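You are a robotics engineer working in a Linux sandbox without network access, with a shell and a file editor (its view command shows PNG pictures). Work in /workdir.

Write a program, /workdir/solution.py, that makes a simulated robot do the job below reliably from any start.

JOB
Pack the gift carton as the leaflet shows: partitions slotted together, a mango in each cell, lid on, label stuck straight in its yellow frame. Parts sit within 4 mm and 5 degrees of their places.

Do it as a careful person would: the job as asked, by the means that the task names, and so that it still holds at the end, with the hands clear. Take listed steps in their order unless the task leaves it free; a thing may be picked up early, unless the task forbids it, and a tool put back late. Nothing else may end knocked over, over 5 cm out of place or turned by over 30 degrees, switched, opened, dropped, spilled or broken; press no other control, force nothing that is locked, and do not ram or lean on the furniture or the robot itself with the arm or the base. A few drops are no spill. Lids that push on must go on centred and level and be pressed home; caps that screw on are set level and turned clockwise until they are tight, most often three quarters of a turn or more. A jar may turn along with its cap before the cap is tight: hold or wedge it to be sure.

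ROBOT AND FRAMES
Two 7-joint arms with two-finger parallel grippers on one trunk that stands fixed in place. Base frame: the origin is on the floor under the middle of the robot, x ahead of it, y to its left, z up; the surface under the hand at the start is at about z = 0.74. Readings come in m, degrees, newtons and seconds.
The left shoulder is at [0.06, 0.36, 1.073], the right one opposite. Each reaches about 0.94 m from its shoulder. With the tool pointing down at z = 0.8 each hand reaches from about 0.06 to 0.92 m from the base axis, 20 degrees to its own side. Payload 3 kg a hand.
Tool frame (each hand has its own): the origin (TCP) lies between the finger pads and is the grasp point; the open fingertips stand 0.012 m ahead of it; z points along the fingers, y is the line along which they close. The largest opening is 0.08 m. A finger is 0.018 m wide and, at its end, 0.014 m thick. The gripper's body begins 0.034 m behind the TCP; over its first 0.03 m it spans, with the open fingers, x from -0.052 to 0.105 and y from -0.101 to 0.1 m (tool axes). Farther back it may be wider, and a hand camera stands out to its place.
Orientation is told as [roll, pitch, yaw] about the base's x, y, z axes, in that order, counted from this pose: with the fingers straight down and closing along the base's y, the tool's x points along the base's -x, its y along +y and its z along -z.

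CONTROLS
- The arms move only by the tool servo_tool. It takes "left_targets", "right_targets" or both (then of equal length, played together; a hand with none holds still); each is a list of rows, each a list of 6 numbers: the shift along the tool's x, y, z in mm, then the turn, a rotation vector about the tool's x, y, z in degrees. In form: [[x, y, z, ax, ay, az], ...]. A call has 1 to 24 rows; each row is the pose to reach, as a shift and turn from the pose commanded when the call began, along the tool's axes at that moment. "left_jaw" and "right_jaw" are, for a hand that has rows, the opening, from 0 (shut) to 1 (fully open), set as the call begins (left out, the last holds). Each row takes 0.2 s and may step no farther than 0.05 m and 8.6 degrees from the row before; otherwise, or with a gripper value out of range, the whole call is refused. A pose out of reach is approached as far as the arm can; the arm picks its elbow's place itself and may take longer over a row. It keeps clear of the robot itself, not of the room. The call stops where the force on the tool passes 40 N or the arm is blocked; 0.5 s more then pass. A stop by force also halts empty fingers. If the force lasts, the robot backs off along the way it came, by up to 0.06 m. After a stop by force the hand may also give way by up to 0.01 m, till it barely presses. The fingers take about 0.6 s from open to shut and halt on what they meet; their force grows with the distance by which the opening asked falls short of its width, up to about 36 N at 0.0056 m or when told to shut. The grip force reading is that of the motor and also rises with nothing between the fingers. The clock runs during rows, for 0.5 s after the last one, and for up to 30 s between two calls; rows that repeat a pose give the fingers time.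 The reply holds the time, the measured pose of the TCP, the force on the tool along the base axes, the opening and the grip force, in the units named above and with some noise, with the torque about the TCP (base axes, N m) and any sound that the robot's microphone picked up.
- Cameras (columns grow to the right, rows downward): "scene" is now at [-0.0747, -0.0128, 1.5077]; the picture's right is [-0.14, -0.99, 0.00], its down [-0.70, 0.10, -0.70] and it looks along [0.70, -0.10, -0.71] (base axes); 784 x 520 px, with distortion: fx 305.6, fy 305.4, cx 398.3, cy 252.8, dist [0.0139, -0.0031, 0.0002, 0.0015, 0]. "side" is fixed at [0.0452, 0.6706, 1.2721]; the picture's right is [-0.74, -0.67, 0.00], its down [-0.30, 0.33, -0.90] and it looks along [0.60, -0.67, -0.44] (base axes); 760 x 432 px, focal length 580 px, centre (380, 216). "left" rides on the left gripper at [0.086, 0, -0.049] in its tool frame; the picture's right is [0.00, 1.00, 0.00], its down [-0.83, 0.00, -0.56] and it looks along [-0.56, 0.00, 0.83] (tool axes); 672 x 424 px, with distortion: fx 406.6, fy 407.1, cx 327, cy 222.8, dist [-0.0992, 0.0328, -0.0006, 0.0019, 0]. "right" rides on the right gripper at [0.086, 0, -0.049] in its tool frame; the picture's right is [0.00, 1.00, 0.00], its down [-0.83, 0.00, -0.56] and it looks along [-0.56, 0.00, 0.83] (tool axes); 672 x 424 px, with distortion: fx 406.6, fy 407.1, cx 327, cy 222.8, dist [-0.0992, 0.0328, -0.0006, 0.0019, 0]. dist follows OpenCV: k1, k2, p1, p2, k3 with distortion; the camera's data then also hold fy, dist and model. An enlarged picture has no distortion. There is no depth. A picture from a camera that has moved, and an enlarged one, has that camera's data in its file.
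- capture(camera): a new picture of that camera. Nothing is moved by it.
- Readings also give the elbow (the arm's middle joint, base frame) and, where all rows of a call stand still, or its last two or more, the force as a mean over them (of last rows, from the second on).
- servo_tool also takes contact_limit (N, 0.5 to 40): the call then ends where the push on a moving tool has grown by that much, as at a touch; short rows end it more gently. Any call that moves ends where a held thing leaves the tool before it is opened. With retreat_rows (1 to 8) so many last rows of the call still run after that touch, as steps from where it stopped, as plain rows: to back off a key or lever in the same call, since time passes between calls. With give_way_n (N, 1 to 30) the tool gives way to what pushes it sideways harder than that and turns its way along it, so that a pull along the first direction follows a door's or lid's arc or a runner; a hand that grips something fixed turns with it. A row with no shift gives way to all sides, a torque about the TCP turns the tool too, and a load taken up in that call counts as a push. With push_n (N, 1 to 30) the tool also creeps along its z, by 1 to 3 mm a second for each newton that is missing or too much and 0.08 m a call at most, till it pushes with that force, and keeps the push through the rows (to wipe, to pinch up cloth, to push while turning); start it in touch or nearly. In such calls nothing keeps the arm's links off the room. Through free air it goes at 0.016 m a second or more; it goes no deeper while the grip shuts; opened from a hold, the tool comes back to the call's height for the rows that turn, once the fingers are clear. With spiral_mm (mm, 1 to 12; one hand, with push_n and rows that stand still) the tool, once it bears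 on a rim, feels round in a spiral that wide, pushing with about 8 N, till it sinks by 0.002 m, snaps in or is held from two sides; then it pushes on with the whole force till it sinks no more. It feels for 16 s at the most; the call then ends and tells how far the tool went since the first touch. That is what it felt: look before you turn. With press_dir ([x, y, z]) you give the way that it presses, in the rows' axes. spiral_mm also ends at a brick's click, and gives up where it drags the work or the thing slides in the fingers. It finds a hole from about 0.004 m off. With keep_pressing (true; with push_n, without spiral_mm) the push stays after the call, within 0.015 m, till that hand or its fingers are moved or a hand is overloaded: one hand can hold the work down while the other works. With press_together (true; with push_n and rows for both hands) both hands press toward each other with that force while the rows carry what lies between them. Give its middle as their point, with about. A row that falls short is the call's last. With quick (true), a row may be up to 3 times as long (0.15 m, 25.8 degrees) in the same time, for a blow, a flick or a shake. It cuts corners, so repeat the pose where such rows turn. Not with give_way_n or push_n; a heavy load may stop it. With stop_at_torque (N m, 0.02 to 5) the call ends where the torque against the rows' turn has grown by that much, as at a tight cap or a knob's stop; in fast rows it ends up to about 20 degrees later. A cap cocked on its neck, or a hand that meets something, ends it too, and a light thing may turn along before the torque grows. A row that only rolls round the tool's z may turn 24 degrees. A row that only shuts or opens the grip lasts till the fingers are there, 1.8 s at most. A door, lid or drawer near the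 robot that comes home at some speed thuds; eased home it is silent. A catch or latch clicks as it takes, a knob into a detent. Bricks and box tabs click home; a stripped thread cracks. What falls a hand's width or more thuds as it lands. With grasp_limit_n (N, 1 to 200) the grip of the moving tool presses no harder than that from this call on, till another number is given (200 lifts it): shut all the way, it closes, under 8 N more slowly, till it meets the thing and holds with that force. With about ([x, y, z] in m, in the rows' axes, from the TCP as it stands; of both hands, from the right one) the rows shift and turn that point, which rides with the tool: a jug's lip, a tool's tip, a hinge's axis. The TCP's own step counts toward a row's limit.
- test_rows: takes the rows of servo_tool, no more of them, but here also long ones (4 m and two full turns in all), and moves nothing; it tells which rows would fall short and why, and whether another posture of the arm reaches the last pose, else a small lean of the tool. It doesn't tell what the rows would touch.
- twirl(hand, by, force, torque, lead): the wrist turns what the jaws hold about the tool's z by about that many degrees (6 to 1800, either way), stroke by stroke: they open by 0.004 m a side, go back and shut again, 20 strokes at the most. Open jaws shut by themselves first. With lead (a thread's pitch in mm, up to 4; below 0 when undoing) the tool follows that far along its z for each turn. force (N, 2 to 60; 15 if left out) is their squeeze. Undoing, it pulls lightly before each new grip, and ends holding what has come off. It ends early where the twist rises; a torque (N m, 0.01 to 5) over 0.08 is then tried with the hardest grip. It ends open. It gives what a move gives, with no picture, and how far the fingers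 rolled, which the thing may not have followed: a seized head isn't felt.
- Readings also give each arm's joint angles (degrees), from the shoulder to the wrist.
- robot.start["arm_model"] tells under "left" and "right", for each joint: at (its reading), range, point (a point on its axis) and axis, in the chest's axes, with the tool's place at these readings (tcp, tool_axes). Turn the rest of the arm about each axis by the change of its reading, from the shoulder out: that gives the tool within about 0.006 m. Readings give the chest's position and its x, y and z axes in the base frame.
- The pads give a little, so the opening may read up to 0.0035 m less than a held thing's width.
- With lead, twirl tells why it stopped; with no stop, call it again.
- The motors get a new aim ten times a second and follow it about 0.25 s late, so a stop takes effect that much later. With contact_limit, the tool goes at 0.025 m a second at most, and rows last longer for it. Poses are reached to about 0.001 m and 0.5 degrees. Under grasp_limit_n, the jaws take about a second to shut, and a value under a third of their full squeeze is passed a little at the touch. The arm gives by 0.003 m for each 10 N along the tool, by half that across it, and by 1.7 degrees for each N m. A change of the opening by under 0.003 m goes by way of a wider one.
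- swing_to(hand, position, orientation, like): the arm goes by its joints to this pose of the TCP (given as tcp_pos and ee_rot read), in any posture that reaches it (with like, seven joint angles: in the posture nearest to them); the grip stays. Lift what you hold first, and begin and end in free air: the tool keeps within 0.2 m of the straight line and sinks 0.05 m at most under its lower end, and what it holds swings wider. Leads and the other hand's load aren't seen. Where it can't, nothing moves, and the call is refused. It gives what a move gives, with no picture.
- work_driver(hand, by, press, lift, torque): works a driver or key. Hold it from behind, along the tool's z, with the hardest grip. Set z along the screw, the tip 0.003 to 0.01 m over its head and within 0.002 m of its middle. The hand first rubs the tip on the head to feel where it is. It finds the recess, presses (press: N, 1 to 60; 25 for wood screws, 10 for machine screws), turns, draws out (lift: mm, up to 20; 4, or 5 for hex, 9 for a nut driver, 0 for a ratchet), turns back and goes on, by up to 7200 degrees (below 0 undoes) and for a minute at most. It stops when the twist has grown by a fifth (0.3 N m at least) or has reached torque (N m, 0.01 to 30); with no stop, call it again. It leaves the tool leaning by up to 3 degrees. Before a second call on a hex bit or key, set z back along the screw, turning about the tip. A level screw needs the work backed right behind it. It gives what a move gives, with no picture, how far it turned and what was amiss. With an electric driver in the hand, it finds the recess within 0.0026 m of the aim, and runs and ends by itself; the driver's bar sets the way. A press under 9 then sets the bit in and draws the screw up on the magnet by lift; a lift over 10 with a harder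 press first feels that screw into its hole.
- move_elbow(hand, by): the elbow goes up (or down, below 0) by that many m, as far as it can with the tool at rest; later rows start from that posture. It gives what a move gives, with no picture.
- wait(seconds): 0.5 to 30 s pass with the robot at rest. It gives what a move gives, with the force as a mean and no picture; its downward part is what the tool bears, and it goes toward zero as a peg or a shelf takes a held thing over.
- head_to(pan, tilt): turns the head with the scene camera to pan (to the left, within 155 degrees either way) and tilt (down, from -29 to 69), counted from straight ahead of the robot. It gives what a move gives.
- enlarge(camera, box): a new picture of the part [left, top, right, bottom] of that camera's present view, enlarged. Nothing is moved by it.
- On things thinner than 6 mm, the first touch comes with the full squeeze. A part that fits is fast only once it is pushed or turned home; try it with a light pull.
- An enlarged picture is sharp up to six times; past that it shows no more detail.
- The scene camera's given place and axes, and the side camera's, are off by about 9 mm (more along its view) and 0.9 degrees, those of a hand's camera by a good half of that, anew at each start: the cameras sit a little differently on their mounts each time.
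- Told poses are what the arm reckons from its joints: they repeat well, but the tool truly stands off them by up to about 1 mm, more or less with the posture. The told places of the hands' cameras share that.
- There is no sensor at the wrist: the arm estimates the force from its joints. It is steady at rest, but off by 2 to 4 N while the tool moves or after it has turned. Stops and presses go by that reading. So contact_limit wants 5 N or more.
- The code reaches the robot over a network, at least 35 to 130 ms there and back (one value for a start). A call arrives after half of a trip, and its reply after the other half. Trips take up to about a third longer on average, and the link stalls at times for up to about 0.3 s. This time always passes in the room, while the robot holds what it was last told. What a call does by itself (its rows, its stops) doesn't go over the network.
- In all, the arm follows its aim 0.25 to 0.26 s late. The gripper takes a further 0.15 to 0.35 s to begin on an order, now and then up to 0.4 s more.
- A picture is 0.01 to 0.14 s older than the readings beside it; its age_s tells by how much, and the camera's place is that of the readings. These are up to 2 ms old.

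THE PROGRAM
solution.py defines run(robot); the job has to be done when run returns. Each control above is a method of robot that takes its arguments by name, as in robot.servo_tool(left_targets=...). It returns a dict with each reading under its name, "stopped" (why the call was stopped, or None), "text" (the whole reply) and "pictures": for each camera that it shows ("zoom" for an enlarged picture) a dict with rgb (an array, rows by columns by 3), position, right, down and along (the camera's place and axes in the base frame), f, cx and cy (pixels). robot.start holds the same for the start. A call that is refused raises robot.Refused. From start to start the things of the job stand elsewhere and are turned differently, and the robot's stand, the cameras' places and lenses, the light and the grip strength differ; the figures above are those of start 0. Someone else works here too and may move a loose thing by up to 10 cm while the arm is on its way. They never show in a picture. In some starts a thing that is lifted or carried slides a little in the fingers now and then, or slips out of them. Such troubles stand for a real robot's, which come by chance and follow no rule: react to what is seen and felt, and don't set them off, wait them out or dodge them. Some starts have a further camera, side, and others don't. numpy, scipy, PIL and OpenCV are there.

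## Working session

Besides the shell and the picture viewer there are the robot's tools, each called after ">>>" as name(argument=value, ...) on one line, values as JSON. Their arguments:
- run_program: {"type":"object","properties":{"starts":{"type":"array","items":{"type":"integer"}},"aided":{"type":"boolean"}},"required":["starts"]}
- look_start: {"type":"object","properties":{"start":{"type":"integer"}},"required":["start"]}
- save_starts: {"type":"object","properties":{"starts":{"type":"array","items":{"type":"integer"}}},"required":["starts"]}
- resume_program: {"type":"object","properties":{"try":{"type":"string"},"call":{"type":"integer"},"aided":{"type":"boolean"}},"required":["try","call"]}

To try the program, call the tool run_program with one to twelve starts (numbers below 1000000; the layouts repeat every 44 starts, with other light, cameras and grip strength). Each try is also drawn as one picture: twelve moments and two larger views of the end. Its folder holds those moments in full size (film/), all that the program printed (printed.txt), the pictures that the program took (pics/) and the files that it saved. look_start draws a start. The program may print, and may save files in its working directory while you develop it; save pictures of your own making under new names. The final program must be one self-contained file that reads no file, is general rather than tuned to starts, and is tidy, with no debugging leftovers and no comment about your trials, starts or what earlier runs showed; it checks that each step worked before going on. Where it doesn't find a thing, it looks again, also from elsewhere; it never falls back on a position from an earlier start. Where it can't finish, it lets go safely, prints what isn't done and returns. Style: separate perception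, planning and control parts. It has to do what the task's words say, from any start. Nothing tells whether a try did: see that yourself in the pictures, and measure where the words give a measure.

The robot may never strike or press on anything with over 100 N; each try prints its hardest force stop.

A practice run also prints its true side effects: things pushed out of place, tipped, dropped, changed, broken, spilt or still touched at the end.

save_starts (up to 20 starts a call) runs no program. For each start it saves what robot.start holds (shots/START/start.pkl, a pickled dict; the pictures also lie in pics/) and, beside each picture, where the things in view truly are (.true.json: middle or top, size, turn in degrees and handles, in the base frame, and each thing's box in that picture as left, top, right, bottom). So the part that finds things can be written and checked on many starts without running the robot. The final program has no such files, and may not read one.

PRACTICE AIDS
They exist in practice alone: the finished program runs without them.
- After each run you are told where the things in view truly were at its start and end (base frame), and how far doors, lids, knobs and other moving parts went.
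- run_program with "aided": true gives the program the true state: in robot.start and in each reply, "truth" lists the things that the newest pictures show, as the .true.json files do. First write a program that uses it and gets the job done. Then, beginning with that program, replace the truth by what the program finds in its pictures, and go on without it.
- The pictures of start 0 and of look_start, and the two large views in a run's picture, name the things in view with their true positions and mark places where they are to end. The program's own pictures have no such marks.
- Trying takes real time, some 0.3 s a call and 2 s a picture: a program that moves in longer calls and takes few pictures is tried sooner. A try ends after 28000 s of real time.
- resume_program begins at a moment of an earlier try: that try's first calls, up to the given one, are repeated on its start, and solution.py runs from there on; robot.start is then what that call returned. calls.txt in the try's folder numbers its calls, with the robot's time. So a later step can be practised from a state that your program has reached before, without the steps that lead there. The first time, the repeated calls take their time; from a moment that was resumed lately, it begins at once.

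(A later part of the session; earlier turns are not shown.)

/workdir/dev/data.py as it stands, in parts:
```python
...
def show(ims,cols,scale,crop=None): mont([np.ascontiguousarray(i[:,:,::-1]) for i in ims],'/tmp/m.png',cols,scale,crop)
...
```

```bash
cd /workdir; ./build.sh; awk 'length>120' src/*.py; grep -n -i -E "start ?[0-9]|trial|run [0-9]|debug|todo|truth|open\(|pickle|earlier" solution.py; grep -n "print(" solution.py; sed -n '/    def stick_label/,$p' src/h_control.py | sed -n '62,125p'; cat dev/r_lab2.py; cat dev/clean.py; cat dev/mk.sh
```

```text
2060 solution.py
1535:        print("Not done: " + ", ".join(undone) if undone else "The carton is packed.")
1542:            print(f"{name}: {trouble}")
1969:        print(f"The label is {1000 * apart(off.at, np.zeros(3)):.1f} mm and {abs(off.yaw):.1f} degrees off its place.")
        """Rolls the label on; once it stays in line between loosened fingers, tacks it down and lets go."""
        place, _ = self.look_at_frame(hand)
        path = label_roll_on(place, pinch)
        hand.go(path[0].shifted(UP * 0.08))
        hand.settle(path[0].shifted(UP * 0.008))
        hand.trace([path[0].shifted(UP * 0.003), path[0], *path])
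        for attempt in range(4):
            if attempt:
                hand.shut(200, LABEL_WIDTHS)
            place = self.steer_label(hand, place, pinch)
            pinch = self.press_fold(hand, place, pinch)
            hand.loosen(LABEL_PLAY)
            if lies_within(self.label_miss(hand, pinch), 0.002 + 0.0004 * attempt):
                break
        sinking, parting = label_release(place, pinch, hand.tool)
        hand.step_through(sinking)
        hand.feel(hand.tool.shifted(-UP * 0.007), 8)
        hand.step_through(parting)
        hand.go(hand.tool.shifted(UP * 0.03), 0.005)

    def label_miss(self, hand, pinch):
        """How the landed label lies off its place. The lid is kept track of, as the glue may drag it along."""
        lid, miss = locate_landed_label(hand.view(), self.lid.mirrored(pinch.end))
        self.lid = lid.mirrored(pinch.end)
        return miss

    def steer_label(self, hand, place, pinch):
        """Slides the pinched label into line; returns the place that the hand has come to aim at."""
        for tolerance in np.linspace(0.0012, 0.0024, 6):
            miss = self.label_miss(hand, pinch)
            if not miss or lies_within(miss, tolerance):
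                break
            place = steered(place, miss, pinch)
            hand.trace(label_roll_on(place, pinch)[-1:])
        return place

    def press_fold(self, hand, place, pinch):
        """Pushes the label's fold onto the lid, so that the glue takes; returns the pinch as that shows it."""
        held = label_roll_on(place, pinch)[-1]
        hand.feel(held.shifted(-UP * 0.016), 6)
        hand.trace([hand.tool.shifted(-UP * depth) for depth in (0.003, 0.006, 0.006, 0.006, 0.0)])
        return pinch._replace(free=pinch.free + min(0.0, hand.tool.at[2] - held.at[2] + 0.004))


def run(robot):
    Packer(robot).run()
def _watch(packer):
    global locate_landed_label, locate_held_label
    L, H = locate_landed_label, locate_held_label
    def locate_landed_label(*a):
        m = L(*a); print('miss', m and ((m.at[:2]*1000).round(1).tolist(), round(m.yaw, 1)), end=' '); return m
    def locate_held_label(*a):
        p = H(*a); print('pinch', a[2].end, round(a[2].free*1000), a[2].skew, p and np.round([p.free*1000, p.aside*1000, p.skew], 1)); return p
def _main(packer):
    _restore(packer); _watch(packer)
    packer.stand = Pose.level([.7974, -.2606, LABEL_Z], 0.3)
    packer.persist("label", packer.stick_label, 2)
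# state of a clean-build run, from its saved pictures
from lib import *
import json,os
def CP(n,s):
    """(call, cam, picture) of each capture"""
    d=run_dir(n,s); calls=[int(l.split()[0]) for l in open(d+'/calls.txt') if 'capture' in l]
    fs=[f for f in sorted(glob.glob(d+'/pics/*.png')) if not os.path.basename(f).startswith('000')]
    assert len(fs)==len(calls),(len(fs),len(calls))
    out=[]
    for c,f in zip(calls,fs):
        p=json.load(open(f.replace('.png','.json'))); p['rgb']=cv2.imread(f)[:,:,::-1].copy(); out.append((c,os.path.basename(f)[4:-4],p))
    return out
def state(n,s):
    f=f'/tmp/state_{n}_{s}.pkl'
    if os.path.exists(f): return pickle.load(open(f,'rb'))
    P=CP(n,s); c=find_carton(View(P[0][2]),np.array([.63,0,RIM_Z]),.2,False); m={}
    for side,ps in (('right',P[1:6]),('left',P[6:11])):
        assert all(p[1]==side for p in ps)
        vs=[(View(p[2]),find_carton(View(p[2]),c.at,.05,False)) for p in ps]
        m[side],c=calibrate_mount([v for v in vs if v[1]])
    out=dict(m={k:v.tolist() for k,v in m.items()},c=[c.at.tolist(),c.axes.tolist()])
    pickle.dump(out,open(f,'wb')); return out
def first_frame_look(n,s):
    """call of the first close look at the closed lid"""
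    st=state(n,s); c=Pose(*map(np.array,st['c']))
    for call,cam,p in CP(n,s)[30:]:
        if cam=='right' and np.linalg.norm(np.array(p['position'])-viewpoint('right',lid_seat(c).point([FRAME_OFFSET,0,0]),c.yaw,.2).point(CAMERA_IN_TOOL))<.02 and p['right'][1]>.99: return call
if __name__=='__main__':
    n=int(sys.argv[1]); ST=[]
    for s in map(int,sys.argv[2].split(',')):
        st=state(n,s); call=first_frame_look(n,s)
        st['t']=float(open(run_dir(n,s)+'/calls.txt').read().splitlines()[call-1].split()[1]); ST.append(st); print(s,call,st['t'],np.round(st['m']['right'],1))
    open('/tmp/st.py','w').write(f'''
_ST={ST!r}
def _restore(packer):
    s=min(_ST,key=lambda s:abs(s['t']-packer.robot.start['t']))
    for k,h in packer.hands.items(): h.mount=np.array(s['m'][k])
    packer.bench=packer.carton=Pose(*map(np.array,s['c'])); packer.lid=lid_seat(packer.carton)
''')
cd /workdir; (cat dev/x_drop.py; echo "_SALT=${2:-0}"; cat dev/$1.py) > /tmp/x.py; ./build.sh dev /tmp/x.py
```

```bash
cd /workdir; grep -n "#" solution.py | cut -c1-150 | head -120
```

```text
18:# ======================================================================================
19:# Measures of the things and of the robot
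20:# ======================================================================================
25:CARTON_SIZE = (0.252, 0.237)    # outer rim; x runs along the two-slot partition
30:TWO_SLOT, ONE_SLOT = 0.244, 0.229    # lengths of the partitions
33:SLOT_OFFSET = 0.0415            # of each slot from the middle of the two-slot partition
34:SEATS = (None, SLOT_OFFSET, -SLOT_OFFSET)   # in the leaflet's order: the two-slot partition, then the cross ones
35:PEG_OFFSET, PEG_HEIGHT = 0.083, 0.014       # of the rack's pegs, from the middle of a partition in it
38:MANGO_RISE = 0.025              # of its middle over what it lies on
39:MANGO_CENTROID = 0.003          # from its middle toward the stem
40:OUTLINE_RISE = 0.0035           # of its outline over its middle, seen askew from above
41:# Hoops that span its net, x toward the stem: middle (x, y, z in mm), radius (mm) and slant
44:LID_SIZE = (0.261, 0.246)       # x runs from the frame to the handle, y along the handle
46:CLOSED_Z = 0.813                # the lid's top when it is home
47:HANDLE_RISE = 0.016             # of the grip on the handle over the lid's top
48:FRAME_SIZE = (0.0588, 0.0848)   # middle of the yellow line
49:FRAME_OFFSET = -0.066           # along the lid's x
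51:LABEL_SIZE = (0.044, 0.070)     # x points to the red band, y to the overhanging tab
52:LABEL_Z = 0.8085                # on its stand
53:LABEL_FOLD = 0.0467             # from its far end to where a held label bends
54:LABEL_OVERHANGS = (0.027, -0.004)   # of the tab and of the other end, past the stand
56:FINGERTIP = 0.012               # ahead of the TCP
133:# ======================================================================================
134:# Perception: pictures, edges and rectangles
135:# ======================================================================================
265:        # The last value is how far blur makes bright things swell, in pixels.
323:# ======================================================================================
324:# Perception: the things
325:# ======================================================================================
331:ON_LEVEL = (10, 10, 0, 0, 0, 5)     # spread of a pose that can only slide and turn on its level
849:    end: int            # 1 if they hold the tab, -1 if the other end
850:    free: float         # its length beyond the fingertips
851:    aside: float        # of the fingers from its middle line
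852:    skew: float         # of the tool about its closing line
893:# ======================================================================================
894:# Planning
895:# ======================================================================================
899:REACH = 0.70            # the most that stretch() may be
900:WRIST_RANGE = 150       # either way from easy_yaw()
901:EASY_POSTURE = [0, -22, 0, 145, 0, 57, 0]      # joint angles
902:TRAVEL_Z = 0.945        # at this height a hand passes over the work, even with a drooping partition
906:# (yaw, offset along y, distance) of the looks at the carton that tell how a camera sits on its hand
909:PARTITION_GRIP = (0.066, 0.008)     # from the gripped end and under the top edge
910:PARTITION_WIDTHS = (0.001, 0.005)   # what the opening may read with one between the fingers
911:PINCH_INSETS = (0.066, 0.055, 0.08, 0.04, 0.095, 0.11, 0.026, 0.014)    # from a fallen one's end, the best first
917:LABEL_WIDTHS = (-math.inf, 0.004)   # it is too thin to show in the opening
918:LABEL_PLAY = 0.005      # an opening that frees the label's end but still fences it in
919:LABEL_LEAN = -50        # of the fingers that pick the label; they then slope down toward the stand
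1071:    width: float        # to which the fingers will shut
1072:    partition: Pose     # x toward the end that is gripped
1073:    inset: float        # from that end
1172:        point[2] = max(point[2], RIM_Z - 0.032)     # the gripper's body stays over the rim
1367:# ======================================================================================
1368:# Control
1369:# ======================================================================================
1387:        self.taken_at = None        # tool pose at which the thing in the fingers was gripped
1500:            # Move by move, the elbow wanders and the shoulder winds up; this undoes both.
1512:        self.bench = None           # where the carton stood at first; the other things are looked for round there
1514:        self.rack = None            # where the first partition stood, x toward the robot
1515:        self.stand = None           # where the label lay at first
1516:        self.mangoes = []           # seen, but not packed yet
1517:        self.astray = []            # cells whose mangoes could not be centred
1518:        self.setbacks = 0           # in the present step
1587:    # ---- the carton ----
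1628:    # ---- the partitions ----
1672:        # Every other time, those that seem to stand are doubted too: one may sit on top of a peg.
1783:    # ---- the mangoes ----
1791:            if astride is not None and self.setbacks < 6:     # later on, the sighting is doubted
1847:        hand.follow([hand.tool.shifted(UP * 0.012)])      # the gripper may report this as a lost hold
1896:    # ---- the lid ----
1952:    # ---- the label ----
```

>>> run_program(starts=[240,242,245,248,251,254,257,264,266,269,272,275])

```text
start 240: the program ran to its end; ended at 555 s after 362 calls; force stops 0; side effects: none; picture: runs/074_start240/film.png
truly, at the start (base frame, m): two-slot partition middle [0.645, 0.105, 0.774], turned 0.0 degrees; one-slot partition middle [0.645, 0.14, 0.774], turned 0.0 degrees; one-slot partition middle [0.645, 0.175, 0.774], turned 0.0 degrees; gift mango middle [0.535, 0.245, 0.773], turned 2.0 degrees; gift mango middle [0.536, 0.344, 0.773], turned 175.0 degrees; gift mango middle [0.65, 0.252, 0.772], turned -4.0 degrees; gift mango middle [0.653, 0.335, 0.773], turned 1.0 degrees; gift mango middle [0.771, 0.254, 0.773], turned -178.0 degrees; gift mango middle [0.77, 0.335, 0.773], turned -4.0 degrees; carton lid middle [0.541, -0.376, 0.774], turned -179.0 degrees; class label middle [0.797, -0.36, 0.808], turned -90.0 degrees; gift carton middle [0.645, -0.06, 0.779], turned -90.0 degrees; gift carton board middle [0.645, -0.06, 0.774], turned -90.0 degrees; folded orange t-shirt middle [0.644, 0.557, 0.769], turned -89.0 degrees; folded orange t-shirt middle [0.638, 0.563, 0.75], turned -91.0 degrees; gift carton leaflet middle [0.942, -0.072, 0.873], turned -90.0 degrees
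truly, at the end (base frame, m): two-slot partition middle [0.644, -0.058, 0.778], turned 0.0 degrees; one-slot partition middle [0.685, -0.058, 0.778], turned -90.0 degrees; one-slot partition middle [0.602, -0.057, 0.778], turned -90.0 degrees; gift mango middle [0.725, -0.115, 0.777], turned -90.0 degrees; gift mango middle [0.726, -0.001, 0.777], turned -92.0 degrees; gift mango middle [0.644, 0.002, 0.776], turned -90.0 degrees; gift mango middle [0.644, -0.119, 0.777], turned -92.0 degrees; gift mango middle [0.561, 0.0, 0.777], turned -90.0 degrees; gift mango middle [0.562, -0.117, 0.777], turned -91.0 degrees; carton lid middle [0.645, -0.059, 0.81], turned -90.0 degrees; class label middle [0.577, -0.059, 0.813], turned -92.0 degrees; folded orange t-shirt middle [0.644, 0.557, 0.769], turned -89.0 degrees; folded orange t-shirt middle [0.638, 0.563, 0.75], turned -91.0 degrees
The label is 1.4 mm and 1.6 degrees off its place.
The carton is packed.

start 242: the program ran to its end; ended at 538 s after 359 calls; force stops 0; side effects: none; picture: runs/074_start242/film.png
truly, at the start (base frame, m): two-slot partition middle [0.695, 0.155, 0.774], turned 0.0 degrees; one-slot partition middle [0.695, 0.19, 0.774], turned 0.0 degrees; one-slot partition middle [0.695, 0.225, 0.774], turned 0.0 degrees; gift mango middle [0.585, 0.295, 0.773], turned 2.0 degrees; gift mango middle [0.586, 0.394, 0.773], turned 175.0 degrees; gift mango middle [0.7, 0.302, 0.772], turned -4.0 degrees; gift mango middle [0.703, 0.385, 0.773], turned 1.0 degrees; gift mango middle [0.821, 0.305, 0.773], turned -178.0 degrees; gift mango middle [0.82, 0.386, 0.773], turned -4.0 degrees; carton lid middle [0.59, -0.33, 0.774], turned 135.0 degrees; class label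 middle [0.847, -0.31, 0.808], turned -90.0 degrees; gift carton middle [0.695, -0.01, 0.779], turned -90.0 degrees; gift carton board middle [0.695, -0.01, 0.774], turned -90.0 degrees; folded orange t-shirt middle [0.693, 0.608, 0.769], turned -89.0 degrees
truly, at the end (base frame, m): two-slot partition middle [0.694, -0.01, 0.778], turned 0.0 degrees; one-slot partition middle [0.736, -0.011, 0.778], turned -90.0 degrees; one-slot partition middle [0.653, -0.01, 0.778], turned -90.0 degrees; gift mango middle [0.777, -0.07, 0.777], turned -90.0 degrees; gift mango middle [0.777, 0.048, 0.777], turned -91.0 degrees; gift mango middle [0.693, 0.048, 0.776], turned -90.0 degrees; gift mango middle [0.695, -0.069, 0.777], turned -92.0 degrees; gift mango middle [0.61, 0.048, 0.777], turned -90.0 degrees; gift mango middle [0.611, -0.068, 0.777], turned -90.0 degrees; carton lid middle [0.695, -0.011, 0.81], turned -90.0 degrees; class label middle [0.631, -0.011, 0.813], turned -90.0 degrees; folded orange t-shirt middle [0.693, 0.608, 0.769], turned -89.0 degrees; folded orange t-shirt middle [0.687, 0.613, 0.75], turned -91.0 degrees
The label is 1.5 mm and 0.1 degrees off its place.
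The carton is packed.

start 245: the program ran to its end; ended at 653 s after 439 calls; force stops 0; side effects: none; picture: runs/074_start245/film.png
truly, at the start (base frame, m): two-slot partition middle [0.645, 0.055, 0.774], turned 0.0 degrees; one-slot partition middle [0.645, 0.09, 0.774], turned 0.0 degrees; one-slot partition middle [0.645, 0.125, 0.774], turned 0.0 degrees; gift mango middle [0.535, 0.195, 0.773], turned 2.0 degrees; gift mango middle [0.536, 0.294, 0.773], turned 175.0 degrees; gift mango middle [0.65, 0.202, 0.772], turned -4.0 degrees; gift mango middle [0.653, 0.285, 0.773], turned 1.0 degrees; gift mango middle [0.771, 0.204, 0.773], turned -178.0 degrees; gift mango middle [0.77, 0.285, 0.773], turned -4.0 degrees; carton lid middle [0.58, -0.505, 0.774], turned -17.0 degrees; class label middle [0.797, -0.41, 0.808], turned -90.0 degrees; gift carton middle [0.645, -0.11, 0.779], turned -90.0 degrees; gift carton board middle [0.645, -0.11, 0.774], turned -90.0 degrees; folded orange t-shirt middle [0.644, 0.507, 0.769], turned -89.0 degrees; folded orange t-shirt middle [0.638, 0.513, 0.75], turned -91.0 degrees; gift carton leaflet middle [0.935, -0.11, 0.873], turned -90.0 degrees
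truly, at the end (base frame, m): two-slot partition middle [0.644, -0.109, 0.778], turned 0.0 degrees; one-slot partition middle [0.603, -0.109, 0.778], turned -90.0 degrees; one-slot partition middle [0.686, -0.108, 0.778], turned -90.0 degrees; gift mango middle [0.727, -0.169, 0.777], turned -90.0 degrees; gift mango middle [0.643, -0.167, 0.777], turned -90.0 degrees; gift mango middle [0.644, -0.051, 0.776], turned -90.0 degrees; gift mango middle [0.726, -0.05, 0.777], turned -90.0 degrees; gift mango middle [0.561, -0.051, 0.777], turned -92.0 degrees; gift mango middle [0.562, -0.166, 0.777], turned -92.0 degrees; carton lid middle [0.643, -0.107, 0.81], turned -90.0 degrees; class label middle [0.576, -0.107, 0.813], turned -90.0 degrees; folded orange t-shirt middle [0.644, 0.507, 0.769], turned -89.0 degrees; folded orange t-shirt middle [0.638, 0.513, 0.75], turned -91.0 degrees
the far cross partition: it slipped out of the fingers
the near cross partition: no such partition stands in the rack
the near cross partition: no such partition stands in the rack
The label is 0.7 mm and 0.2 degrees off its place.
The carton is packed.

start 248: the program ran to its end; ended at 577 s after 375 calls; force stops 0; side effects: none; picture: runs/074_start248/film.png
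truly, at the start (base frame, m): two-slot partition middle [0.645, 0.055, 0.774], turned 0.0 degrees; one-slot partition middle [0.645, 0.09, 0.774], turned 0.0 degrees; one-slot partition middle [0.645, 0.125, 0.774], turned 0.0 degrees; gift mango middle [0.535, 0.195, 0.773], turned 2.0 degrees; gift mango middle [0.536, 0.294, 0.773], turned 175.0 degrees; gift mango middle [0.65, 0.202, 0.772], turned -4.0 degrees; gift mango middle [0.653, 0.285, 0.773], turned 1.0 degrees; gift mango middle [0.771, 0.204, 0.773], turned -178.0 degrees; gift mango middle [0.77, 0.285, 0.773], turned -4.0 degrees; carton lid middle [0.574, -0.428, 0.774], turned 61.0 degrees; class label middle [0.797, -0.41, 0.808], turned -90.0 degrees; gift carton middle [0.645, -0.11, 0.779], turned -90.0 degrees; gift carton board middle [0.645, -0.11, 0.774], turned -90.0 degrees; gift carton leaflet middle [0.944, -0.105, 0.873], turned -91.0 degrees; folded orange t-shirt middle [0.644, 0.507, 0.769], turned -89.0 degrees; folded orange t-shirt middle [0.638, 0.513, 0.75], turned -91.0 degrees
truly, at the end (base frame, m): two-slot partition middle [0.645, -0.107, 0.778], turned 0.0 degrees; one-slot partition middle [0.686, -0.108, 0.778], turned -90.0 degrees; one-slot partition middle [0.604, -0.106, 0.778], turned -90.0 degrees; gift mango middle [0.727, -0.166, 0.777], turned -90.0 degrees; gift mango middle [0.644, -0.164, 0.777], turned -90.0 degrees; gift mango middle [0.645, -0.048, 0.776], turned -90.0 degrees; gift mango middle [0.73, -0.05, 0.777], turned -91.0 degrees; gift mango middle [0.562, -0.049, 0.777], turned -91.0 degrees; gift mango middle [0.563, -0.164, 0.777], turned -92.0 degrees; carton lid middle [0.645, -0.106, 0.81], turned -90.0 degrees; class label middle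 [0.577, -0.105, 0.813], turned -90.0 degrees; folded orange t-shirt middle [0.644, 0.507, 0.769], turned -89.0 degrees; folded orange t-shirt middle [0.638, 0.513, 0.75], turned -91.0 degrees
The label is 1.6 mm and 0.1 degrees off its place.
The carton is packed.

start 251: the program ran to its end; ended at 612 s after 412 calls; force stops 0; side effects: none; picture: runs/074_start251/film.png
truly, at the start (base frame, m): two-slot partition middle [0.645, 0.105, 0.774], turned 0.0 degrees; one-slot partition middle [0.645, 0.14, 0.774], turned 0.0 degrees; one-slot partition middle [0.645, 0.175, 0.774], turned 0.0 degrees; gift mango middle [0.535, 0.245, 0.773], turned 2.0 degrees; gift mango middle [0.536, 0.344, 0.773], turned 175.0 degrees; gift mango middle [0.439, 0.104, 0.765], turned 133.0 degrees; gift mango middle [0.653, 0.335, 0.773], turned 1.0 degrees; gift mango middle [0.771, 0.254, 0.773], turned -178.0 degrees; gift mango middle [0.77, 0.335, 0.773], turned -4.0 degrees; carton lid middle [0.587, -0.442, 0.774], turned 23.0 degrees; class label middle [0.797, -0.36, 0.808], turned -90.0 degrees; gift carton middle [0.645, -0.06, 0.779], turned -90.0 degrees; gift carton board middle [0.645, -0.06, 0.774], turned -90.0 degrees; folded orange t-shirt middle [0.644, 0.557, 0.769], turned -89.0 degrees; folded orange t-shirt middle [0.638, 0.563, 0.75], turned -91.0 degrees
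truly, at the end (base frame, m): two-slot partition middle [0.646, -0.054, 0.778], turned -1.0 degrees; one-slot partition middle [0.687, -0.055, 0.778], turned -91.0 degrees; one-slot partition middle [0.604, -0.054, 0.778], turned -90.0 degrees; gift mango middle [0.727, -0.114, 0.777], turned -91.0 degrees; gift mango middle [0.73, 0.002, 0.777], turned -92.0 degrees; gift mango middle [0.563, 0.003, 0.777], turned -89.0 degrees; gift mango middle [0.646, -0.113, 0.777], turned -93.0 degrees; gift mango middle [0.563, -0.111, 0.777], turned -92.0 degrees; gift mango middle [0.648, 0.003, 0.777], turned -92.0 degrees; carton lid middle [0.645, -0.054, 0.81], turned -90.0 degrees; class label middle [0.578, -0.053, 0.813], turned -90.0 degrees; folded orange t-shirt middle [0.644, 0.557, 0.769], turned -89.0 degrees; folded orange t-shirt middle [0.638, 0.563, 0.75], turned -91.0 degrees
The label is 1.7 mm and 0.1 degrees off its place.
The carton is packed.

start 254: the program ran to its end; ended at 603 s after 395 calls; force stops 0; side effects: none; picture: runs/074_start254/film.png
truly, at the start (base frame, m): two-slot partition middle [0.645, 0.105, 0.774], turned 0.0 degrees; one-slot partition middle [0.645, 0.14, 0.774], turned 0.0 degrees; one-slot partition middle [0.645, 0.175, 0.774], turned 0.0 degrees; gift mango middle [0.535, 0.245, 0.773], turned 2.0 degrees; gift mango middle [0.536, 0.344, 0.773], turned 175.0 degrees; gift mango middle [0.65, 0.252, 0.772], turned -4.0 degrees; gift mango middle [0.653, 0.335, 0.773], turned 1.0 degrees; gift mango middle [0.771, 0.255, 0.773], turned -178.0 degrees; gift mango middle [0.77, 0.336, 0.773], turned -4.0 degrees; carton lid middle [0.564, -0.446, 0.773], turned 22.0 degrees; class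 label middle [0.797, -0.36, 0.808], turned -90.0 degrees; gift carton middle [0.645, -0.06, 0.779], turned -90.0 degrees; gift carton board middle [0.645, -0.06, 0.774], turned -90.0 degrees; gift carton leaflet middle [0.941, -0.063, 0.873], turned -91.0 degrees; folded orange t-shirt middle [0.643, 0.558, 0.769], turned -89.0 degrees; folded orange t-shirt middle [0.637, 0.563, 0.75], turned -91.0 degrees
truly, at the end (base frame, m): two-slot partition middle [0.642, -0.06, 0.778], turned 0.0 degrees; one-slot partition middle [0.684, -0.06, 0.778], turned -89.0 degrees; one-slot partition middle [0.601, -0.061, 0.778], turned -90.0 degrees; gift mango middle [0.727, -0.118, 0.777], turned -89.0 degrees; gift mango middle [0.724, -0.001, 0.777], turned -90.0 degrees; gift mango middle [0.641, -0.003, 0.776], turned -89.0 degrees; gift mango middle [0.643, -0.119, 0.777], turned -91.0 degrees; gift mango middle [0.558, -0.001, 0.777], turned -90.0 degrees; gift mango middle [0.561, -0.117, 0.777], turned -89.0 degrees; carton lid middle [0.642, -0.06, 0.81], turned -90.0 degrees; class label middle [0.576, -0.06, 0.813], turned -90.0 degrees; folded orange t-shirt middle [0.643, 0.558, 0.769], turned -89.0 degrees; folded orange t-shirt middle [0.637, 0.563, 0.75], turned -91.0 degrees
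The label is 0.5 mm and 0.6 degrees off its place.
The carton is packed.

start 257: the program ran to its end; ended at 502 s after 343 calls; force stops 0; side effects: none; picture: runs/074_start257/film.png
truly, at the start (base frame, m): two-slot partition middle [0.645, 0.205, 0.774], turned 0.0 degrees; one-slot partition middle [0.645, 0.24, 0.774], turned 0.0 degrees; one-slot partition middle [0.645, 0.275, 0.774], turned 0.0 degrees; gift mango middle [0.535, 0.345, 0.773], turned 2.0 degrees; gift mango middle [0.536, 0.444, 0.773], turned 175.0 degrees; gift mango middle [0.65, 0.352, 0.772], turned -4.0 degrees; gift mango middle [0.653, 0.435, 0.773], turned 1.0 degrees; gift mango middle [0.771, 0.355, 0.773], turned -178.0 degrees; gift mango middle [0.77, 0.436, 0.773], turned -4.0 degrees; carton lid middle [0.591, -0.316, 0.774], turned -177.0 degrees; class label middle [0.797, -0.26, 0.808], turned -90.0 degrees; folded orange t-shirt middle [0.643, 0.658, 0.769], turned -89.0 degrees; folded orange t-shirt middle [0.637, 0.663, 0.75], turned -91.0 degrees; gift carton middle [0.645, 0.04, 0.779], turned -90.0 degrees; gift carton board middle [0.645, 0.04, 0.774], turned -90.0 degrees
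truly, at the end (base frame, m): two-slot partition middle [0.645, 0.042, 0.778], turned 0.0 degrees; one-slot partition middle [0.687, 0.042, 0.778], turned -90.0 degrees; one-slot partition middle [0.603, 0.042, 0.778], turned -90.0 degrees; gift mango middle [0.729, -0.015, 0.777], turned -91.0 degrees; gift mango middle [0.727, 0.1, 0.777], turned -91.0 degrees; gift mango middle [0.645, -0.016, 0.776], turned -89.0 degrees; gift mango middle [0.646, 0.099, 0.777], turned -92.0 degrees; gift mango middle [0.562, 0.1, 0.777], turned -91.0 degrees; gift mango middle [0.562, -0.017, 0.777], turned -91.0 degrees; carton lid middle [0.646, 0.043, 0.81], turned -90.0 degrees; class label middle [0.58, 0.043, 0.813], turned -90.0 degrees; folded orange t-shirt middle [0.643, 0.658, 0.769], turned -89.0 degrees; folded orange t-shirt middle [0.637, 0.663, 0.75], turned -91.0 degrees
The label is 0.4 mm and 0.2 degrees off its place.
The carton is packed.

start 264: the program ran to its end; ended at 551 s after 364 calls; force stops 0; side effects: none; picture: runs/074_start264/film.png
truly, at the start (base frame, m): two-slot partition middle [0.645, 0.105, 0.774], turned 0.0 degrees; one-slot partition middle [0.645, 0.14, 0.774], turned 0.0 degrees; one-slot partition middle [0.645, 0.175, 0.774], turned 0.0 degrees; gift mango middle [0.535, 0.245, 0.773], turned 2.0 degrees; gift mango middle [0.536, 0.344, 0.773], turned 175.0 degrees; gift mango middle [0.65, 0.252, 0.772], turned -4.0 degrees; gift mango middle [0.653, 0.335, 0.773], turned 1.0 degrees; gift mango middle [0.771, 0.255, 0.773], turned -178.0 degrees; gift mango middle [0.77, 0.336, 0.773], turned -4.0 degrees; carton lid middle [0.562, -0.425, 0.774], turned -175.0 degrees; class label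 middle [0.797, -0.36, 0.808], turned -90.0 degrees; gift carton middle [0.645, -0.06, 0.779], turned -90.0 degrees; gift carton board middle [0.645, -0.06, 0.774], turned -90.0 degrees; gift carton leaflet middle [0.935, -0.06, 0.873], turned -90.0 degrees; folded orange t-shirt middle [0.643, 0.558, 0.769], turned -89.0 degrees; folded orange t-shirt middle [0.637, 0.563, 0.75], turned -91.0 degrees
truly, at the end (base frame, m): two-slot partition middle [0.645, -0.058, 0.778], turned 0.0 degrees; one-slot partition middle [0.687, -0.058, 0.778], turned -90.0 degrees; one-slot partition middle [0.604, -0.058, 0.778], turned -90.0 degrees; gift mango middle [0.728, -0.117, 0.777], turned -90.0 degrees; gift mango middle [0.729, -0.002, 0.777], turned -90.0 degrees; gift mango middle [0.644, 0.0, 0.776], turned -89.0 degrees; gift mango middle [0.645, -0.116, 0.777], turned -88.0 degrees; gift mango middle [0.561, -0.002, 0.777], turned -91.0 degrees; gift mango middle [0.562, -0.116, 0.777], turned -88.0 degrees; carton lid middle [0.646, -0.057, 0.81], turned -90.0 degrees; class label middle [0.58, -0.056, 0.813], turned -90.0 degrees; folded orange t-shirt middle [0.643, 0.558, 0.769], turned -89.0 degrees; folded orange t-shirt middle [0.637, 0.563, 0.75], turned -91.0 degrees
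the far cross partition: it slipped out of the fingers
The label is 0.5 mm and 0.4 degrees off its place.
The carton is packed.

start 266: the program ran to its end; ended at 496 s after 337 calls; force stops 0; side effects: none; picture: runs/074_start266/film.png
truly, at the start (base frame, m): two-slot partition middle [0.645, 0.105, 0.774], turned 0.0 degrees; one-slot partition middle [0.645, 0.14, 0.774], turned 0.0 degrees; one-slot partition middle [0.645, 0.175, 0.774], turned 0.0 degrees; gift mango middle [0.535, 0.245, 0.773], turned 2.0 degrees; gift mango middle [0.536, 0.344, 0.773], turned 175.0 degrees; gift mango middle [0.65, 0.252, 0.772], turned -4.0 degrees; gift mango middle [0.653, 0.335, 0.773], turned 1.0 degrees; gift mango middle [0.771, 0.255, 0.773], turned -178.0 degrees; gift mango middle [0.77, 0.336, 0.773], turned -4.0 degrees; carton lid middle [0.555, -0.381, 0.774], turned -34.0 degrees; class label middle [0.797, -0.36, 0.808], turned -90.0 degrees; gift carton middle [0.645, -0.06, 0.779], turned -90.0 degrees; gift carton board middle [0.645, -0.06, 0.774], turned -90.0 degrees; gift carton leaflet middle [0.935, -0.06, 0.873], turned -90.0 degrees; folded orange t-shirt middle [0.643, 0.558, 0.769], turned -89.0 degrees; folded orange t-shirt middle [0.637, 0.563, 0.75], turned -91.0 degrees
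truly, at the end (base frame, m): two-slot partition middle [0.645, -0.06, 0.778], turned 0.0 degrees; one-slot partition middle [0.687, -0.061, 0.778], turned -90.0 degrees; one-slot partition middle [0.603, -0.061, 0.778], turned -90.0 degrees; gift mango middle [0.727, -0.118, 0.777], turned -89.0 degrees; gift mango middle [0.726, -0.001, 0.777], turned -90.0 degrees; gift mango middle [0.645, -0.003, 0.776], turned -90.0 degrees; gift mango middle [0.645, -0.119, 0.777], turned -92.0 degrees; gift mango middle [0.561, -0.004, 0.777], turned -90.0 degrees; gift mango middle [0.563, -0.12, 0.777], turned -91.0 degrees; carton lid middle [0.646, -0.058, 0.81], turned -90.0 degrees; class label middle [0.58, -0.058, 0.813], turned -90.0 degrees; folded orange t-shirt middle [0.643, 0.558, 0.769], turned -89.0 degrees; folded orange t-shirt middle [0.637, 0.563, 0.75], turned -91.0 degrees
The label is 0.6 mm and 0.2 degrees off its place.
The carton is packed.

start 269: the program ran to its end; ended at 730 s after 474 calls; force stops 0; side effects: none; picture: runs/074_start269/film.png
truly, at the start (base frame, m): two-slot partition middle [0.695, 0.055, 0.774], turned 0.0 degrees; one-slot partition middle [0.695, 0.09, 0.774], turned 0.0 degrees; one-slot partition middle [0.695, 0.125, 0.774], turned 0.0 degrees; gift mango middle [0.585, 0.195, 0.773], turned 2.0 degrees; gift mango middle [0.586, 0.294, 0.773], turned 175.0 degrees; gift mango middle [0.7, 0.202, 0.772], turned -4.0 degrees; gift mango middle [0.703, 0.285, 0.773], turned 1.0 degrees; gift mango middle [0.821, 0.204, 0.773], turned -178.0 degrees; gift mango middle [0.82, 0.285, 0.773], turned -4.0 degrees; carton lid middle [0.557, -0.424, 0.774], turned -99.0 degrees; class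 label middle [0.847, -0.41, 0.808], turned -90.0 degrees; gift carton middle [0.695, -0.11, 0.779], turned -90.0 degrees; folded orange t-shirt middle [0.694, 0.507, 0.769], turned -89.0 degrees; gift carton board middle [0.695, -0.11, 0.774], turned -90.0 degrees; folded orange t-shirt middle [0.688, 0.513, 0.75], turned -91.0 degrees
truly, at the end (base frame, m): two-slot partition middle [0.695, -0.111, 0.778], turned 0.0 degrees; one-slot partition middle [0.736, -0.111, 0.778], turned 89.0 degrees; one-slot partition middle [0.653, -0.111, 0.778], turned -91.0 degrees; gift mango middle [0.778, -0.169, 0.777], turned -90.0 degrees; gift mango middle [0.779, -0.054, 0.777], turned -89.0 degrees; gift mango middle [0.695, -0.17, 0.776], turned -90.0 degrees; gift mango middle [0.696, -0.053, 0.777], turned -92.0 degrees; gift mango middle [0.611, -0.051, 0.777], turned -90.0 degrees; gift mango middle [0.612, -0.17, 0.777], turned -92.0 degrees; carton lid middle [0.694, -0.111, 0.81], turned -90.0 degrees; class label middle [0.627, -0.111, 0.813], turned -91.0 degrees; folded orange t-shirt middle [0.694, 0.507, 0.769], turned -89.0 degrees; folded orange t-shirt middle [0.688, 0.513, 0.75], turned -91.0 degrees
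The label is 1.0 mm and 0.3 degrees off its place.
The carton is packed.

start 272: the program ran to its end; ended at 487 s after 332 calls; force stops 0; side effects: none; picture: runs/074_start272/film.png
truly, at the start (base frame, m): two-slot partition middle [0.645, 0.105, 0.774], turned 0.0 degrees; one-slot partition middle [0.645, 0.14, 0.774], turned 0.0 degrees; one-slot partition middle [0.645, 0.175, 0.774], turned 0.0 degrees; gift mango middle [0.535, 0.245, 0.773], turned 2.0 degrees; gift mango middle [0.536, 0.344, 0.773], turned 175.0 degrees; gift mango middle [0.65, 0.252, 0.772], turned -4.0 degrees; gift mango middle [0.653, 0.335, 0.773], turned 1.0 degrees; gift mango middle [0.771, 0.254, 0.773], turned -178.0 degrees; gift mango middle [0.77, 0.335, 0.773], turned -4.0 degrees; carton lid middle [0.604, -0.381, 0.774], turned 157.0 degrees; class label middle [0.797, -0.36, 0.808], turned -90.0 degrees; gift carton middle [0.645, -0.06, 0.779], turned -90.0 degrees; gift carton board middle [0.645, -0.06, 0.774], turned -90.0 degrees; gift carton leaflet middle [0.946, -0.065, 0.873], turned -91.0 degrees
truly, at the end (base frame, m): two-slot partition middle [0.646, -0.057, 0.778], turned 0.0 degrees; one-slot partition middle [0.687, -0.057, 0.778], turned -90.0 degrees; one-slot partition middle [0.604, -0.057, 0.778], turned -90.0 degrees; gift mango middle [0.73, -0.117, 0.777], turned -91.0 degrees; gift mango middle [0.73, 0.0, 0.777], turned -91.0 degrees; gift mango middle [0.646, 0.003, 0.776], turned -90.0 degrees; gift mango middle [0.647, -0.114, 0.777], turned -91.0 degrees; gift mango middle [0.563, 0.001, 0.777], turned -90.0 degrees; gift mango middle [0.563, -0.116, 0.777], turned -91.0 degrees; carton lid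 middle [0.646, -0.057, 0.81], turned -90.0 degrees; class label middle [0.579, -0.058, 0.813], turned -90.0 degrees; folded orange t-shirt middle [0.644, 0.557, 0.769], turned -89.0 degrees; folded orange t-shirt middle [0.638, 0.563, 0.75], turned -91.0 degrees
The label is 0.5 mm and 0.0 degrees off its place.
The carton is packed.

start 275: the program ran to its end; ended at 633 s after 445 calls; force stops 0; side effects: none; picture: runs/074_start275/film.png
truly, at the start (base frame, m): two-slot partition middle [0.645, 0.105, 0.774], turned 0.0 degrees; one-slot partition middle [0.645, 0.14, 0.774], turned 0.0 degrees; one-slot partition middle [0.645, 0.175, 0.774], turned 0.0 degrees; gift mango middle [0.535, 0.245, 0.773], turned 2.0 degrees; gift mango middle [0.536, 0.344, 0.773], turned 175.0 degrees; gift mango middle [0.916, 0.261, 0.765], turned -88.0 degrees; gift mango middle [0.653, 0.335, 0.773], turned 1.0 degrees; gift mango middle [0.771, 0.254, 0.773], turned -178.0 degrees; gift mango middle [0.77, 0.335, 0.773], turned -4.0 degrees; carton lid middle [0.551, -0.432, 0.774], turned -28.0 degrees; class label middle [0.797, -0.36, 0.808], turned -90.0 degrees; gift carton middle [0.645, -0.06, 0.779], turned -90.0 degrees; gift carton board middle [0.645, -0.06, 0.774], turned -90.0 degrees; folded orange t-shirt middle [0.644, 0.557, 0.769], turned -89.0 degrees; gift carton leaflet middle [0.935, -0.06, 0.873], turned -90.0 degrees; folded orange t-shirt middle [0.638, 0.563, 0.75], turned -91.0 degrees
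truly, at the end (base frame, m): two-slot partition middle [0.645, -0.06, 0.778], turned 0.0 degrees; one-slot partition middle [0.603, -0.06, 0.778], turned 90.0 degrees; one-slot partition middle [0.687, -0.06, 0.778], turned -90.0 degrees; gift mango middle [0.728, -0.117, 0.777], turned -91.0 degrees; gift mango middle [0.728, 0.0, 0.777], turned -90.0 degrees; gift mango middle [0.563, -0.001, 0.777], turned -89.0 degrees; gift mango middle [0.645, -0.12, 0.777], turned -91.0 degrees; gift mango middle [0.562, -0.118, 0.777], turned -90.0 degrees; gift mango middle [0.645, -0.003, 0.777], turned -91.0 degrees; carton lid middle [0.644, -0.058, 0.81], turned -90.0 degrees; class label middle [0.578, -0.057, 0.813], turned -89.0 degrees; folded orange t-shirt middle [0.644, 0.557, 0.769], turned -89.0 degrees; folded orange t-shirt middle [0.638, 0.563, 0.75], turned -91.0 degrees
the far cross partition: it slipped out of the fingers
the near cross partition: no such partition stands in the rack
the near cross partition: no such partition stands in the rack
The label is 0.9 mm and 0.5 degrees off its place.
The carton is packed.
```

```bash
cd /workdir; sed -n '/    def survey/,/    def slot_in/p' src/h_control.py | head -70; ls runs/074_start245/pics/*.png | sed 's/.*\///' | sed -n 16,60p | tr '\n' ' '; echo; ls runs/074_start275/pics/*.png | sed 's/.*\///' | sed -n 16,60p | tr '\n' ' '
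```

```text
    def survey(self, offset, length, spot):
        """A fallen partition near the spot, if one is missing from the rack, and the obstacles round it."""
        hand, done = self.use("left"), SEATS.index(offset)
        rack_view, standing = self.look_at_rack(hand)
        # Every other time, those that seem to stand are doubted too: one may sit on top of a peg.
        sure = [card for card in standing if self.setbacks % 2 or card[1] != length]
        if sum(card[1] == length for card in sure) >= sum(partition_length(seat) == length for seat in SEATS[done:]):
            return None, None
        views = [hand.look(spot + Y * aside, yaw + 10 * (self.setbacks % 3 - 1), 0.36)
                 for yaw, aside in ((40, 0.03), (0, -0.07), (-90, 0), (-160, 0))]
        self.carton = recheck_carton(views[1], self.carton) or self.carton
        fallen = find_fallen_partition(views, length, standing_walls(self.carton, SEATS[:done], sure))
        if fallen and fallen.tilt < 12:
            standing = [card for card in standing if abs(fallen.local(card[0].at)[1]) > 0.012]
        mangoes = [mango for view in (rack_view, *views[2:]) for mango in find_mangoes(view, spot, 0.33)]
        walls = standing_walls(self.carton, SEATS[:done], standing)
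        return fallen, obstacle_tops(self.bench, walls, mangoes, self.rack)

    def take_fallen_partition(self, offset, length):
        """Returns the hand that has it and its pose there, or None if no fallen partition shows."""
        spots = [(0, 0.07), (0, 0.07), (0, 0.18), (-0.1, 0.1), (0, -0.06)]
        spot = self.bench.point([*spots[(self.setbacks - 1) % len(spots)], -0.03])
        homeward, last = True, None
        for _ in range(5):
            partition, obstacles = self.survey(offset, length, spot)
            if not partition:
                return None
            sides = sides_for_seat(self.carton, offset) if is_steep(partition) else list(SHOULDERS)
            grab = best_grab(sides, partition, length, obstacles)
            if grab:
                hand, inset = self.pinch_fallen(grab) if is_steep(partition) else self.hand_over(grab, length)
                return hand, self.square_partition(hand, length, inset)
            require(not beside_carton(self.carton, partition.at, -0.01), "it lies too deep in the carton")
            if last and apart(partition.at, last.at) < 0.008:
                homeward = not homeward
            tool, shift = require(best_shove(partition, length, obstacles, homeward), "the fingers have no room")
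            self.shove(self.use("left"), tool, shift, 0.004)
            spot, last = at_height(partition.at + shift / 2, spot[2]), partition
        raise Trouble("it stays hemmed in")

    def shove(self, hand, tool, shift, step):
        """Slides what the shut fingers meet, or bear on, at this tool pose."""
        hand.travel(tool.shifted(UP * 0.05), opening=0.0)
        bears = hand.feel(tool.shifted(-UP * 0.006), 5) > 0.0015
        limit = {"push_n": 6} if bears else {"contact_limit": 10}
        hand.follow(straight_path(hand.side, hand.tool, hand.tool.shifted(shift), step), **limit)
        hand.rise()

    def pinch_fallen(self, grab):
        """Lifts a steep partition by its top; returns the hand and its inset."""
        hand = self.use(grab.side)
        hand.travel(grab.tool.shifted(UP * 0.06), opening=grab.opening)
        hand.take(grab.tool, 200, (PARTITION_WIDTHS[0], grab.opening - 0.006))
        hand.rise(step=0.01)
        hand.shut(200, PARTITION_WIDTHS)
        hand.taken_at = grab.tool
        return hand, grab.inset

    def hand_over(self, grab, length):
        """Lifts a flat partition by its edges for the other hand to pinch; returns that hand and its inset."""
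        giver = self.use(grab.side)
        taker = next(hand for hand in self.hands.values() if hand is not giver)
        giver.travel(grab.tool.shifted(UP * 0.05), opening=grab.opening)
        require(giver.feel(grab.tool, 6) < 0.008, "the fingers met something on their way down")
        giver.shut(20, (grab.width - 0.012, grab.width + 0.008))
        offer, pinch, inset = handover(grab, giver.tool.inverse().then(grab.partition), length)
        giver.rise(step=0.015)
        giver.rise(offer.at[2])
        giver.go(offer, 0.03)
        taker.go(pinch.nudged([0, 0, -60, 0, 0, 0]), opening=0.036)
038_left.png 041_left.png 049_left.png 051_left.png 061_left.png 063_left.png 067_left.png 082_left.png 085_left.png 087_left.png 091_left.png 095_left.png 103_left.png 105_left.png 115_left.png 117_left.png 120_left.png 124_left.png 127_left.png 130_left.png 135_left.png 137_left.png 140_left.png 143_left.png 146_left.png 150_left.png 153_left.png 158_left.png 160_left.png 162_left.png 164_left.png 167_left.png 169_left.png 186_left.png 190_left.png 192_left.png 200_left.png 202_left.png 204_left.png 209_right.png 213_right.png 221_right.png 228_right.png 233_left.png 235_left.png 
038_left.png 041_left.png 048_left.png 051_left.png 061_left.png 063_left.png 067_left.png 082_left.png 085_left.png 087_left.png 090_left.png 095_left.png 102_left.png 105_left.png 114_left.png 117_left.png 120_left.png 123_left.png 127_left.png 130_left.png 135_left.png 137_left.png 140_left.png 143_left.png 146_left.png 150_left.png 153_left.png 158_left.png 160_left.png 162_left.png 164_left.png 167_left.png 169_left.png 188_left.png 191_left.png 193_left.png 201_left.png 203_left.png 205_left.png 210_right.png 214_right.png 222_right.png 225_right.png 228_right.png 235_right.png 
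```

View /workdir/runs/074_start245/film.png

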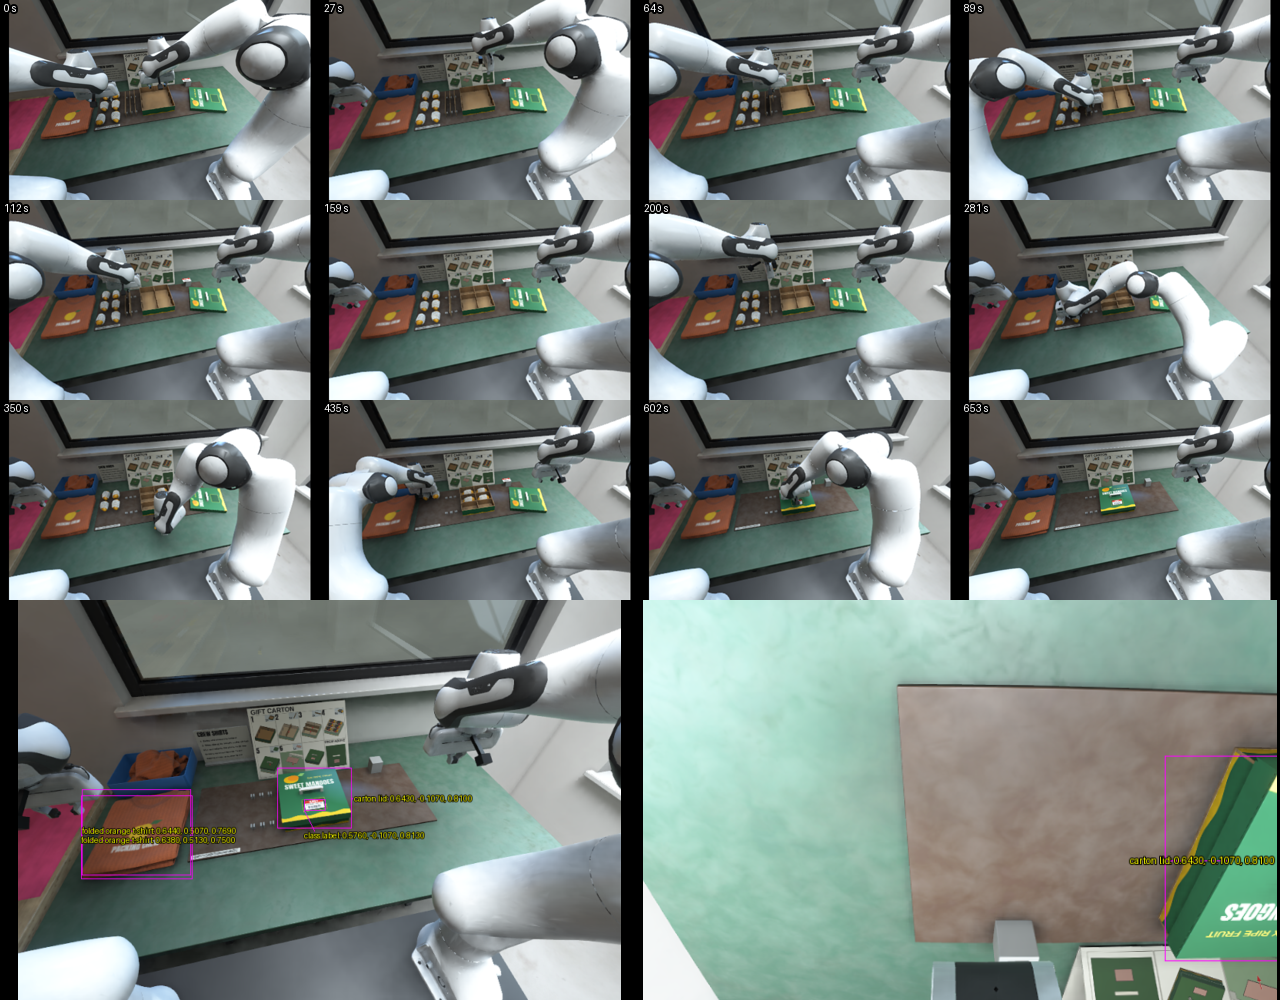

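```bash
cd /workdir/dev; python - <<'E'
from lib import *
from PIL import Image
ims=[np.array(Image.open(f'/workdir/runs/074_start{s}/pics/{n:03d}_left.png').convert('RGB')) for s in (245,275) for n in (85,117,137,140,143,162)]
show(ims,3,.75)
E
sed -n 56,74p ../runs/074_start245/calls.txt | tr '\n' ';'; grep -n "def find_partitions" -A28 ../src/d_partition.py
```

```text
56 87.8 s servo_tool;57 88.8 s servo_tool;58 89.9 s servo_tool;59 91.9 s servo_tool;60 93.0 s servo_tool;61 94.0 s servo_tool;62 95.2 s servo_tool;63 99.1 s servo_tool;64 100.5 s swing_to;65 104.3 s servo_tool;66 104.3 s capture;67 106.3 s servo_tool;68 106.4 s capture;69 108.2 s servo_tool;70 108.2 s capture;71 111.6 s servo_tool;72 112.9 s servo_tool;73 113.0 s capture;74 114.4 s servo_tool;19:def find_partitions(view, near, radius, yaw, z=BOARD_Z + PARTITION_HEIGHT):
20-    """(pose of the top's middle, length) of each partition that stands within radius, about along yaw."""
21-    cell = 0.0007
22-    half = (radius + TWO_SLOT / 2, radius)
23-    origins = [Pose.level(at_height(near, z), yaw + change) for change in np.arange(-6, 6.1, 0.5)]
24-    scores = []
25-    for origin in origins:
26-        top = ndimage.uniform_filter(np.log(np.nan_to_num(view.overhead(view.red, origin, half, cell)) + 10), (5, 2))
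27-        ridge = np.clip((top - np.maximum(np.roll(top, 5, 1), np.roll(top, -5, 1))) / 0.3, -0.5, 1)
28-        scores.append(ndimage.uniform_filter(ridge, (round(ONE_SLOT / cell), 2), mode="constant"))
29-    scores = np.array(scores)
30-    found = []
31-    while scores.max() > 0.7:
32-        index, row, column = np.unravel_index(np.argmax(scores), scores.shape)
33-        scores[:, :, max(0, column - 20):column + 20] = 0
34-        pose = origins[index].then(Pose.level(np.array([row, column, 0]) * cell - [*half, 0]))
35-        if pose.local(view.camera.at)[0] < 0:
36-            pose = pose.nudged([0, 0, 0, 0, 0, 180])
37-        pose, _ = fit_pose([view], partition_top(ONE_SLOT), pose, (0, 2, 0, 0, 0, 1), (3, 2))
38-        colours = np.nan_to_num(view.overhead(view.rgb, pose, (0.15, cell), cell)).mean(1) + 1
39-        red, _, blue = np.median(colours, 0)
40-        line = colours[:, RED] / red
41-        rise = ndimage.gaussian_filter1d(line, 1.5, order=1)[:100]
42-        far_end = np.argmax(rise)
43-        notches = 1 - line / ndimage.grey_closing(line, 15)
44-        slots = [far_end + round((TWO_SLOT / 2 + side * SLOT_OFFSET) / cell) for side in (1, -1)]
45-        length = TWO_SLOT if min(notches[slot - 6:slot + 7].max() for slot in slots) > 0.12 else ONE_SLOT
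46-        if rise[far_end] > 0.03 and 0.4 < blue / red < 0.85:
47-            found.append((pose.then(Pose.level(X * (far_end * cell - 0.15 + length / 2))), length))
```

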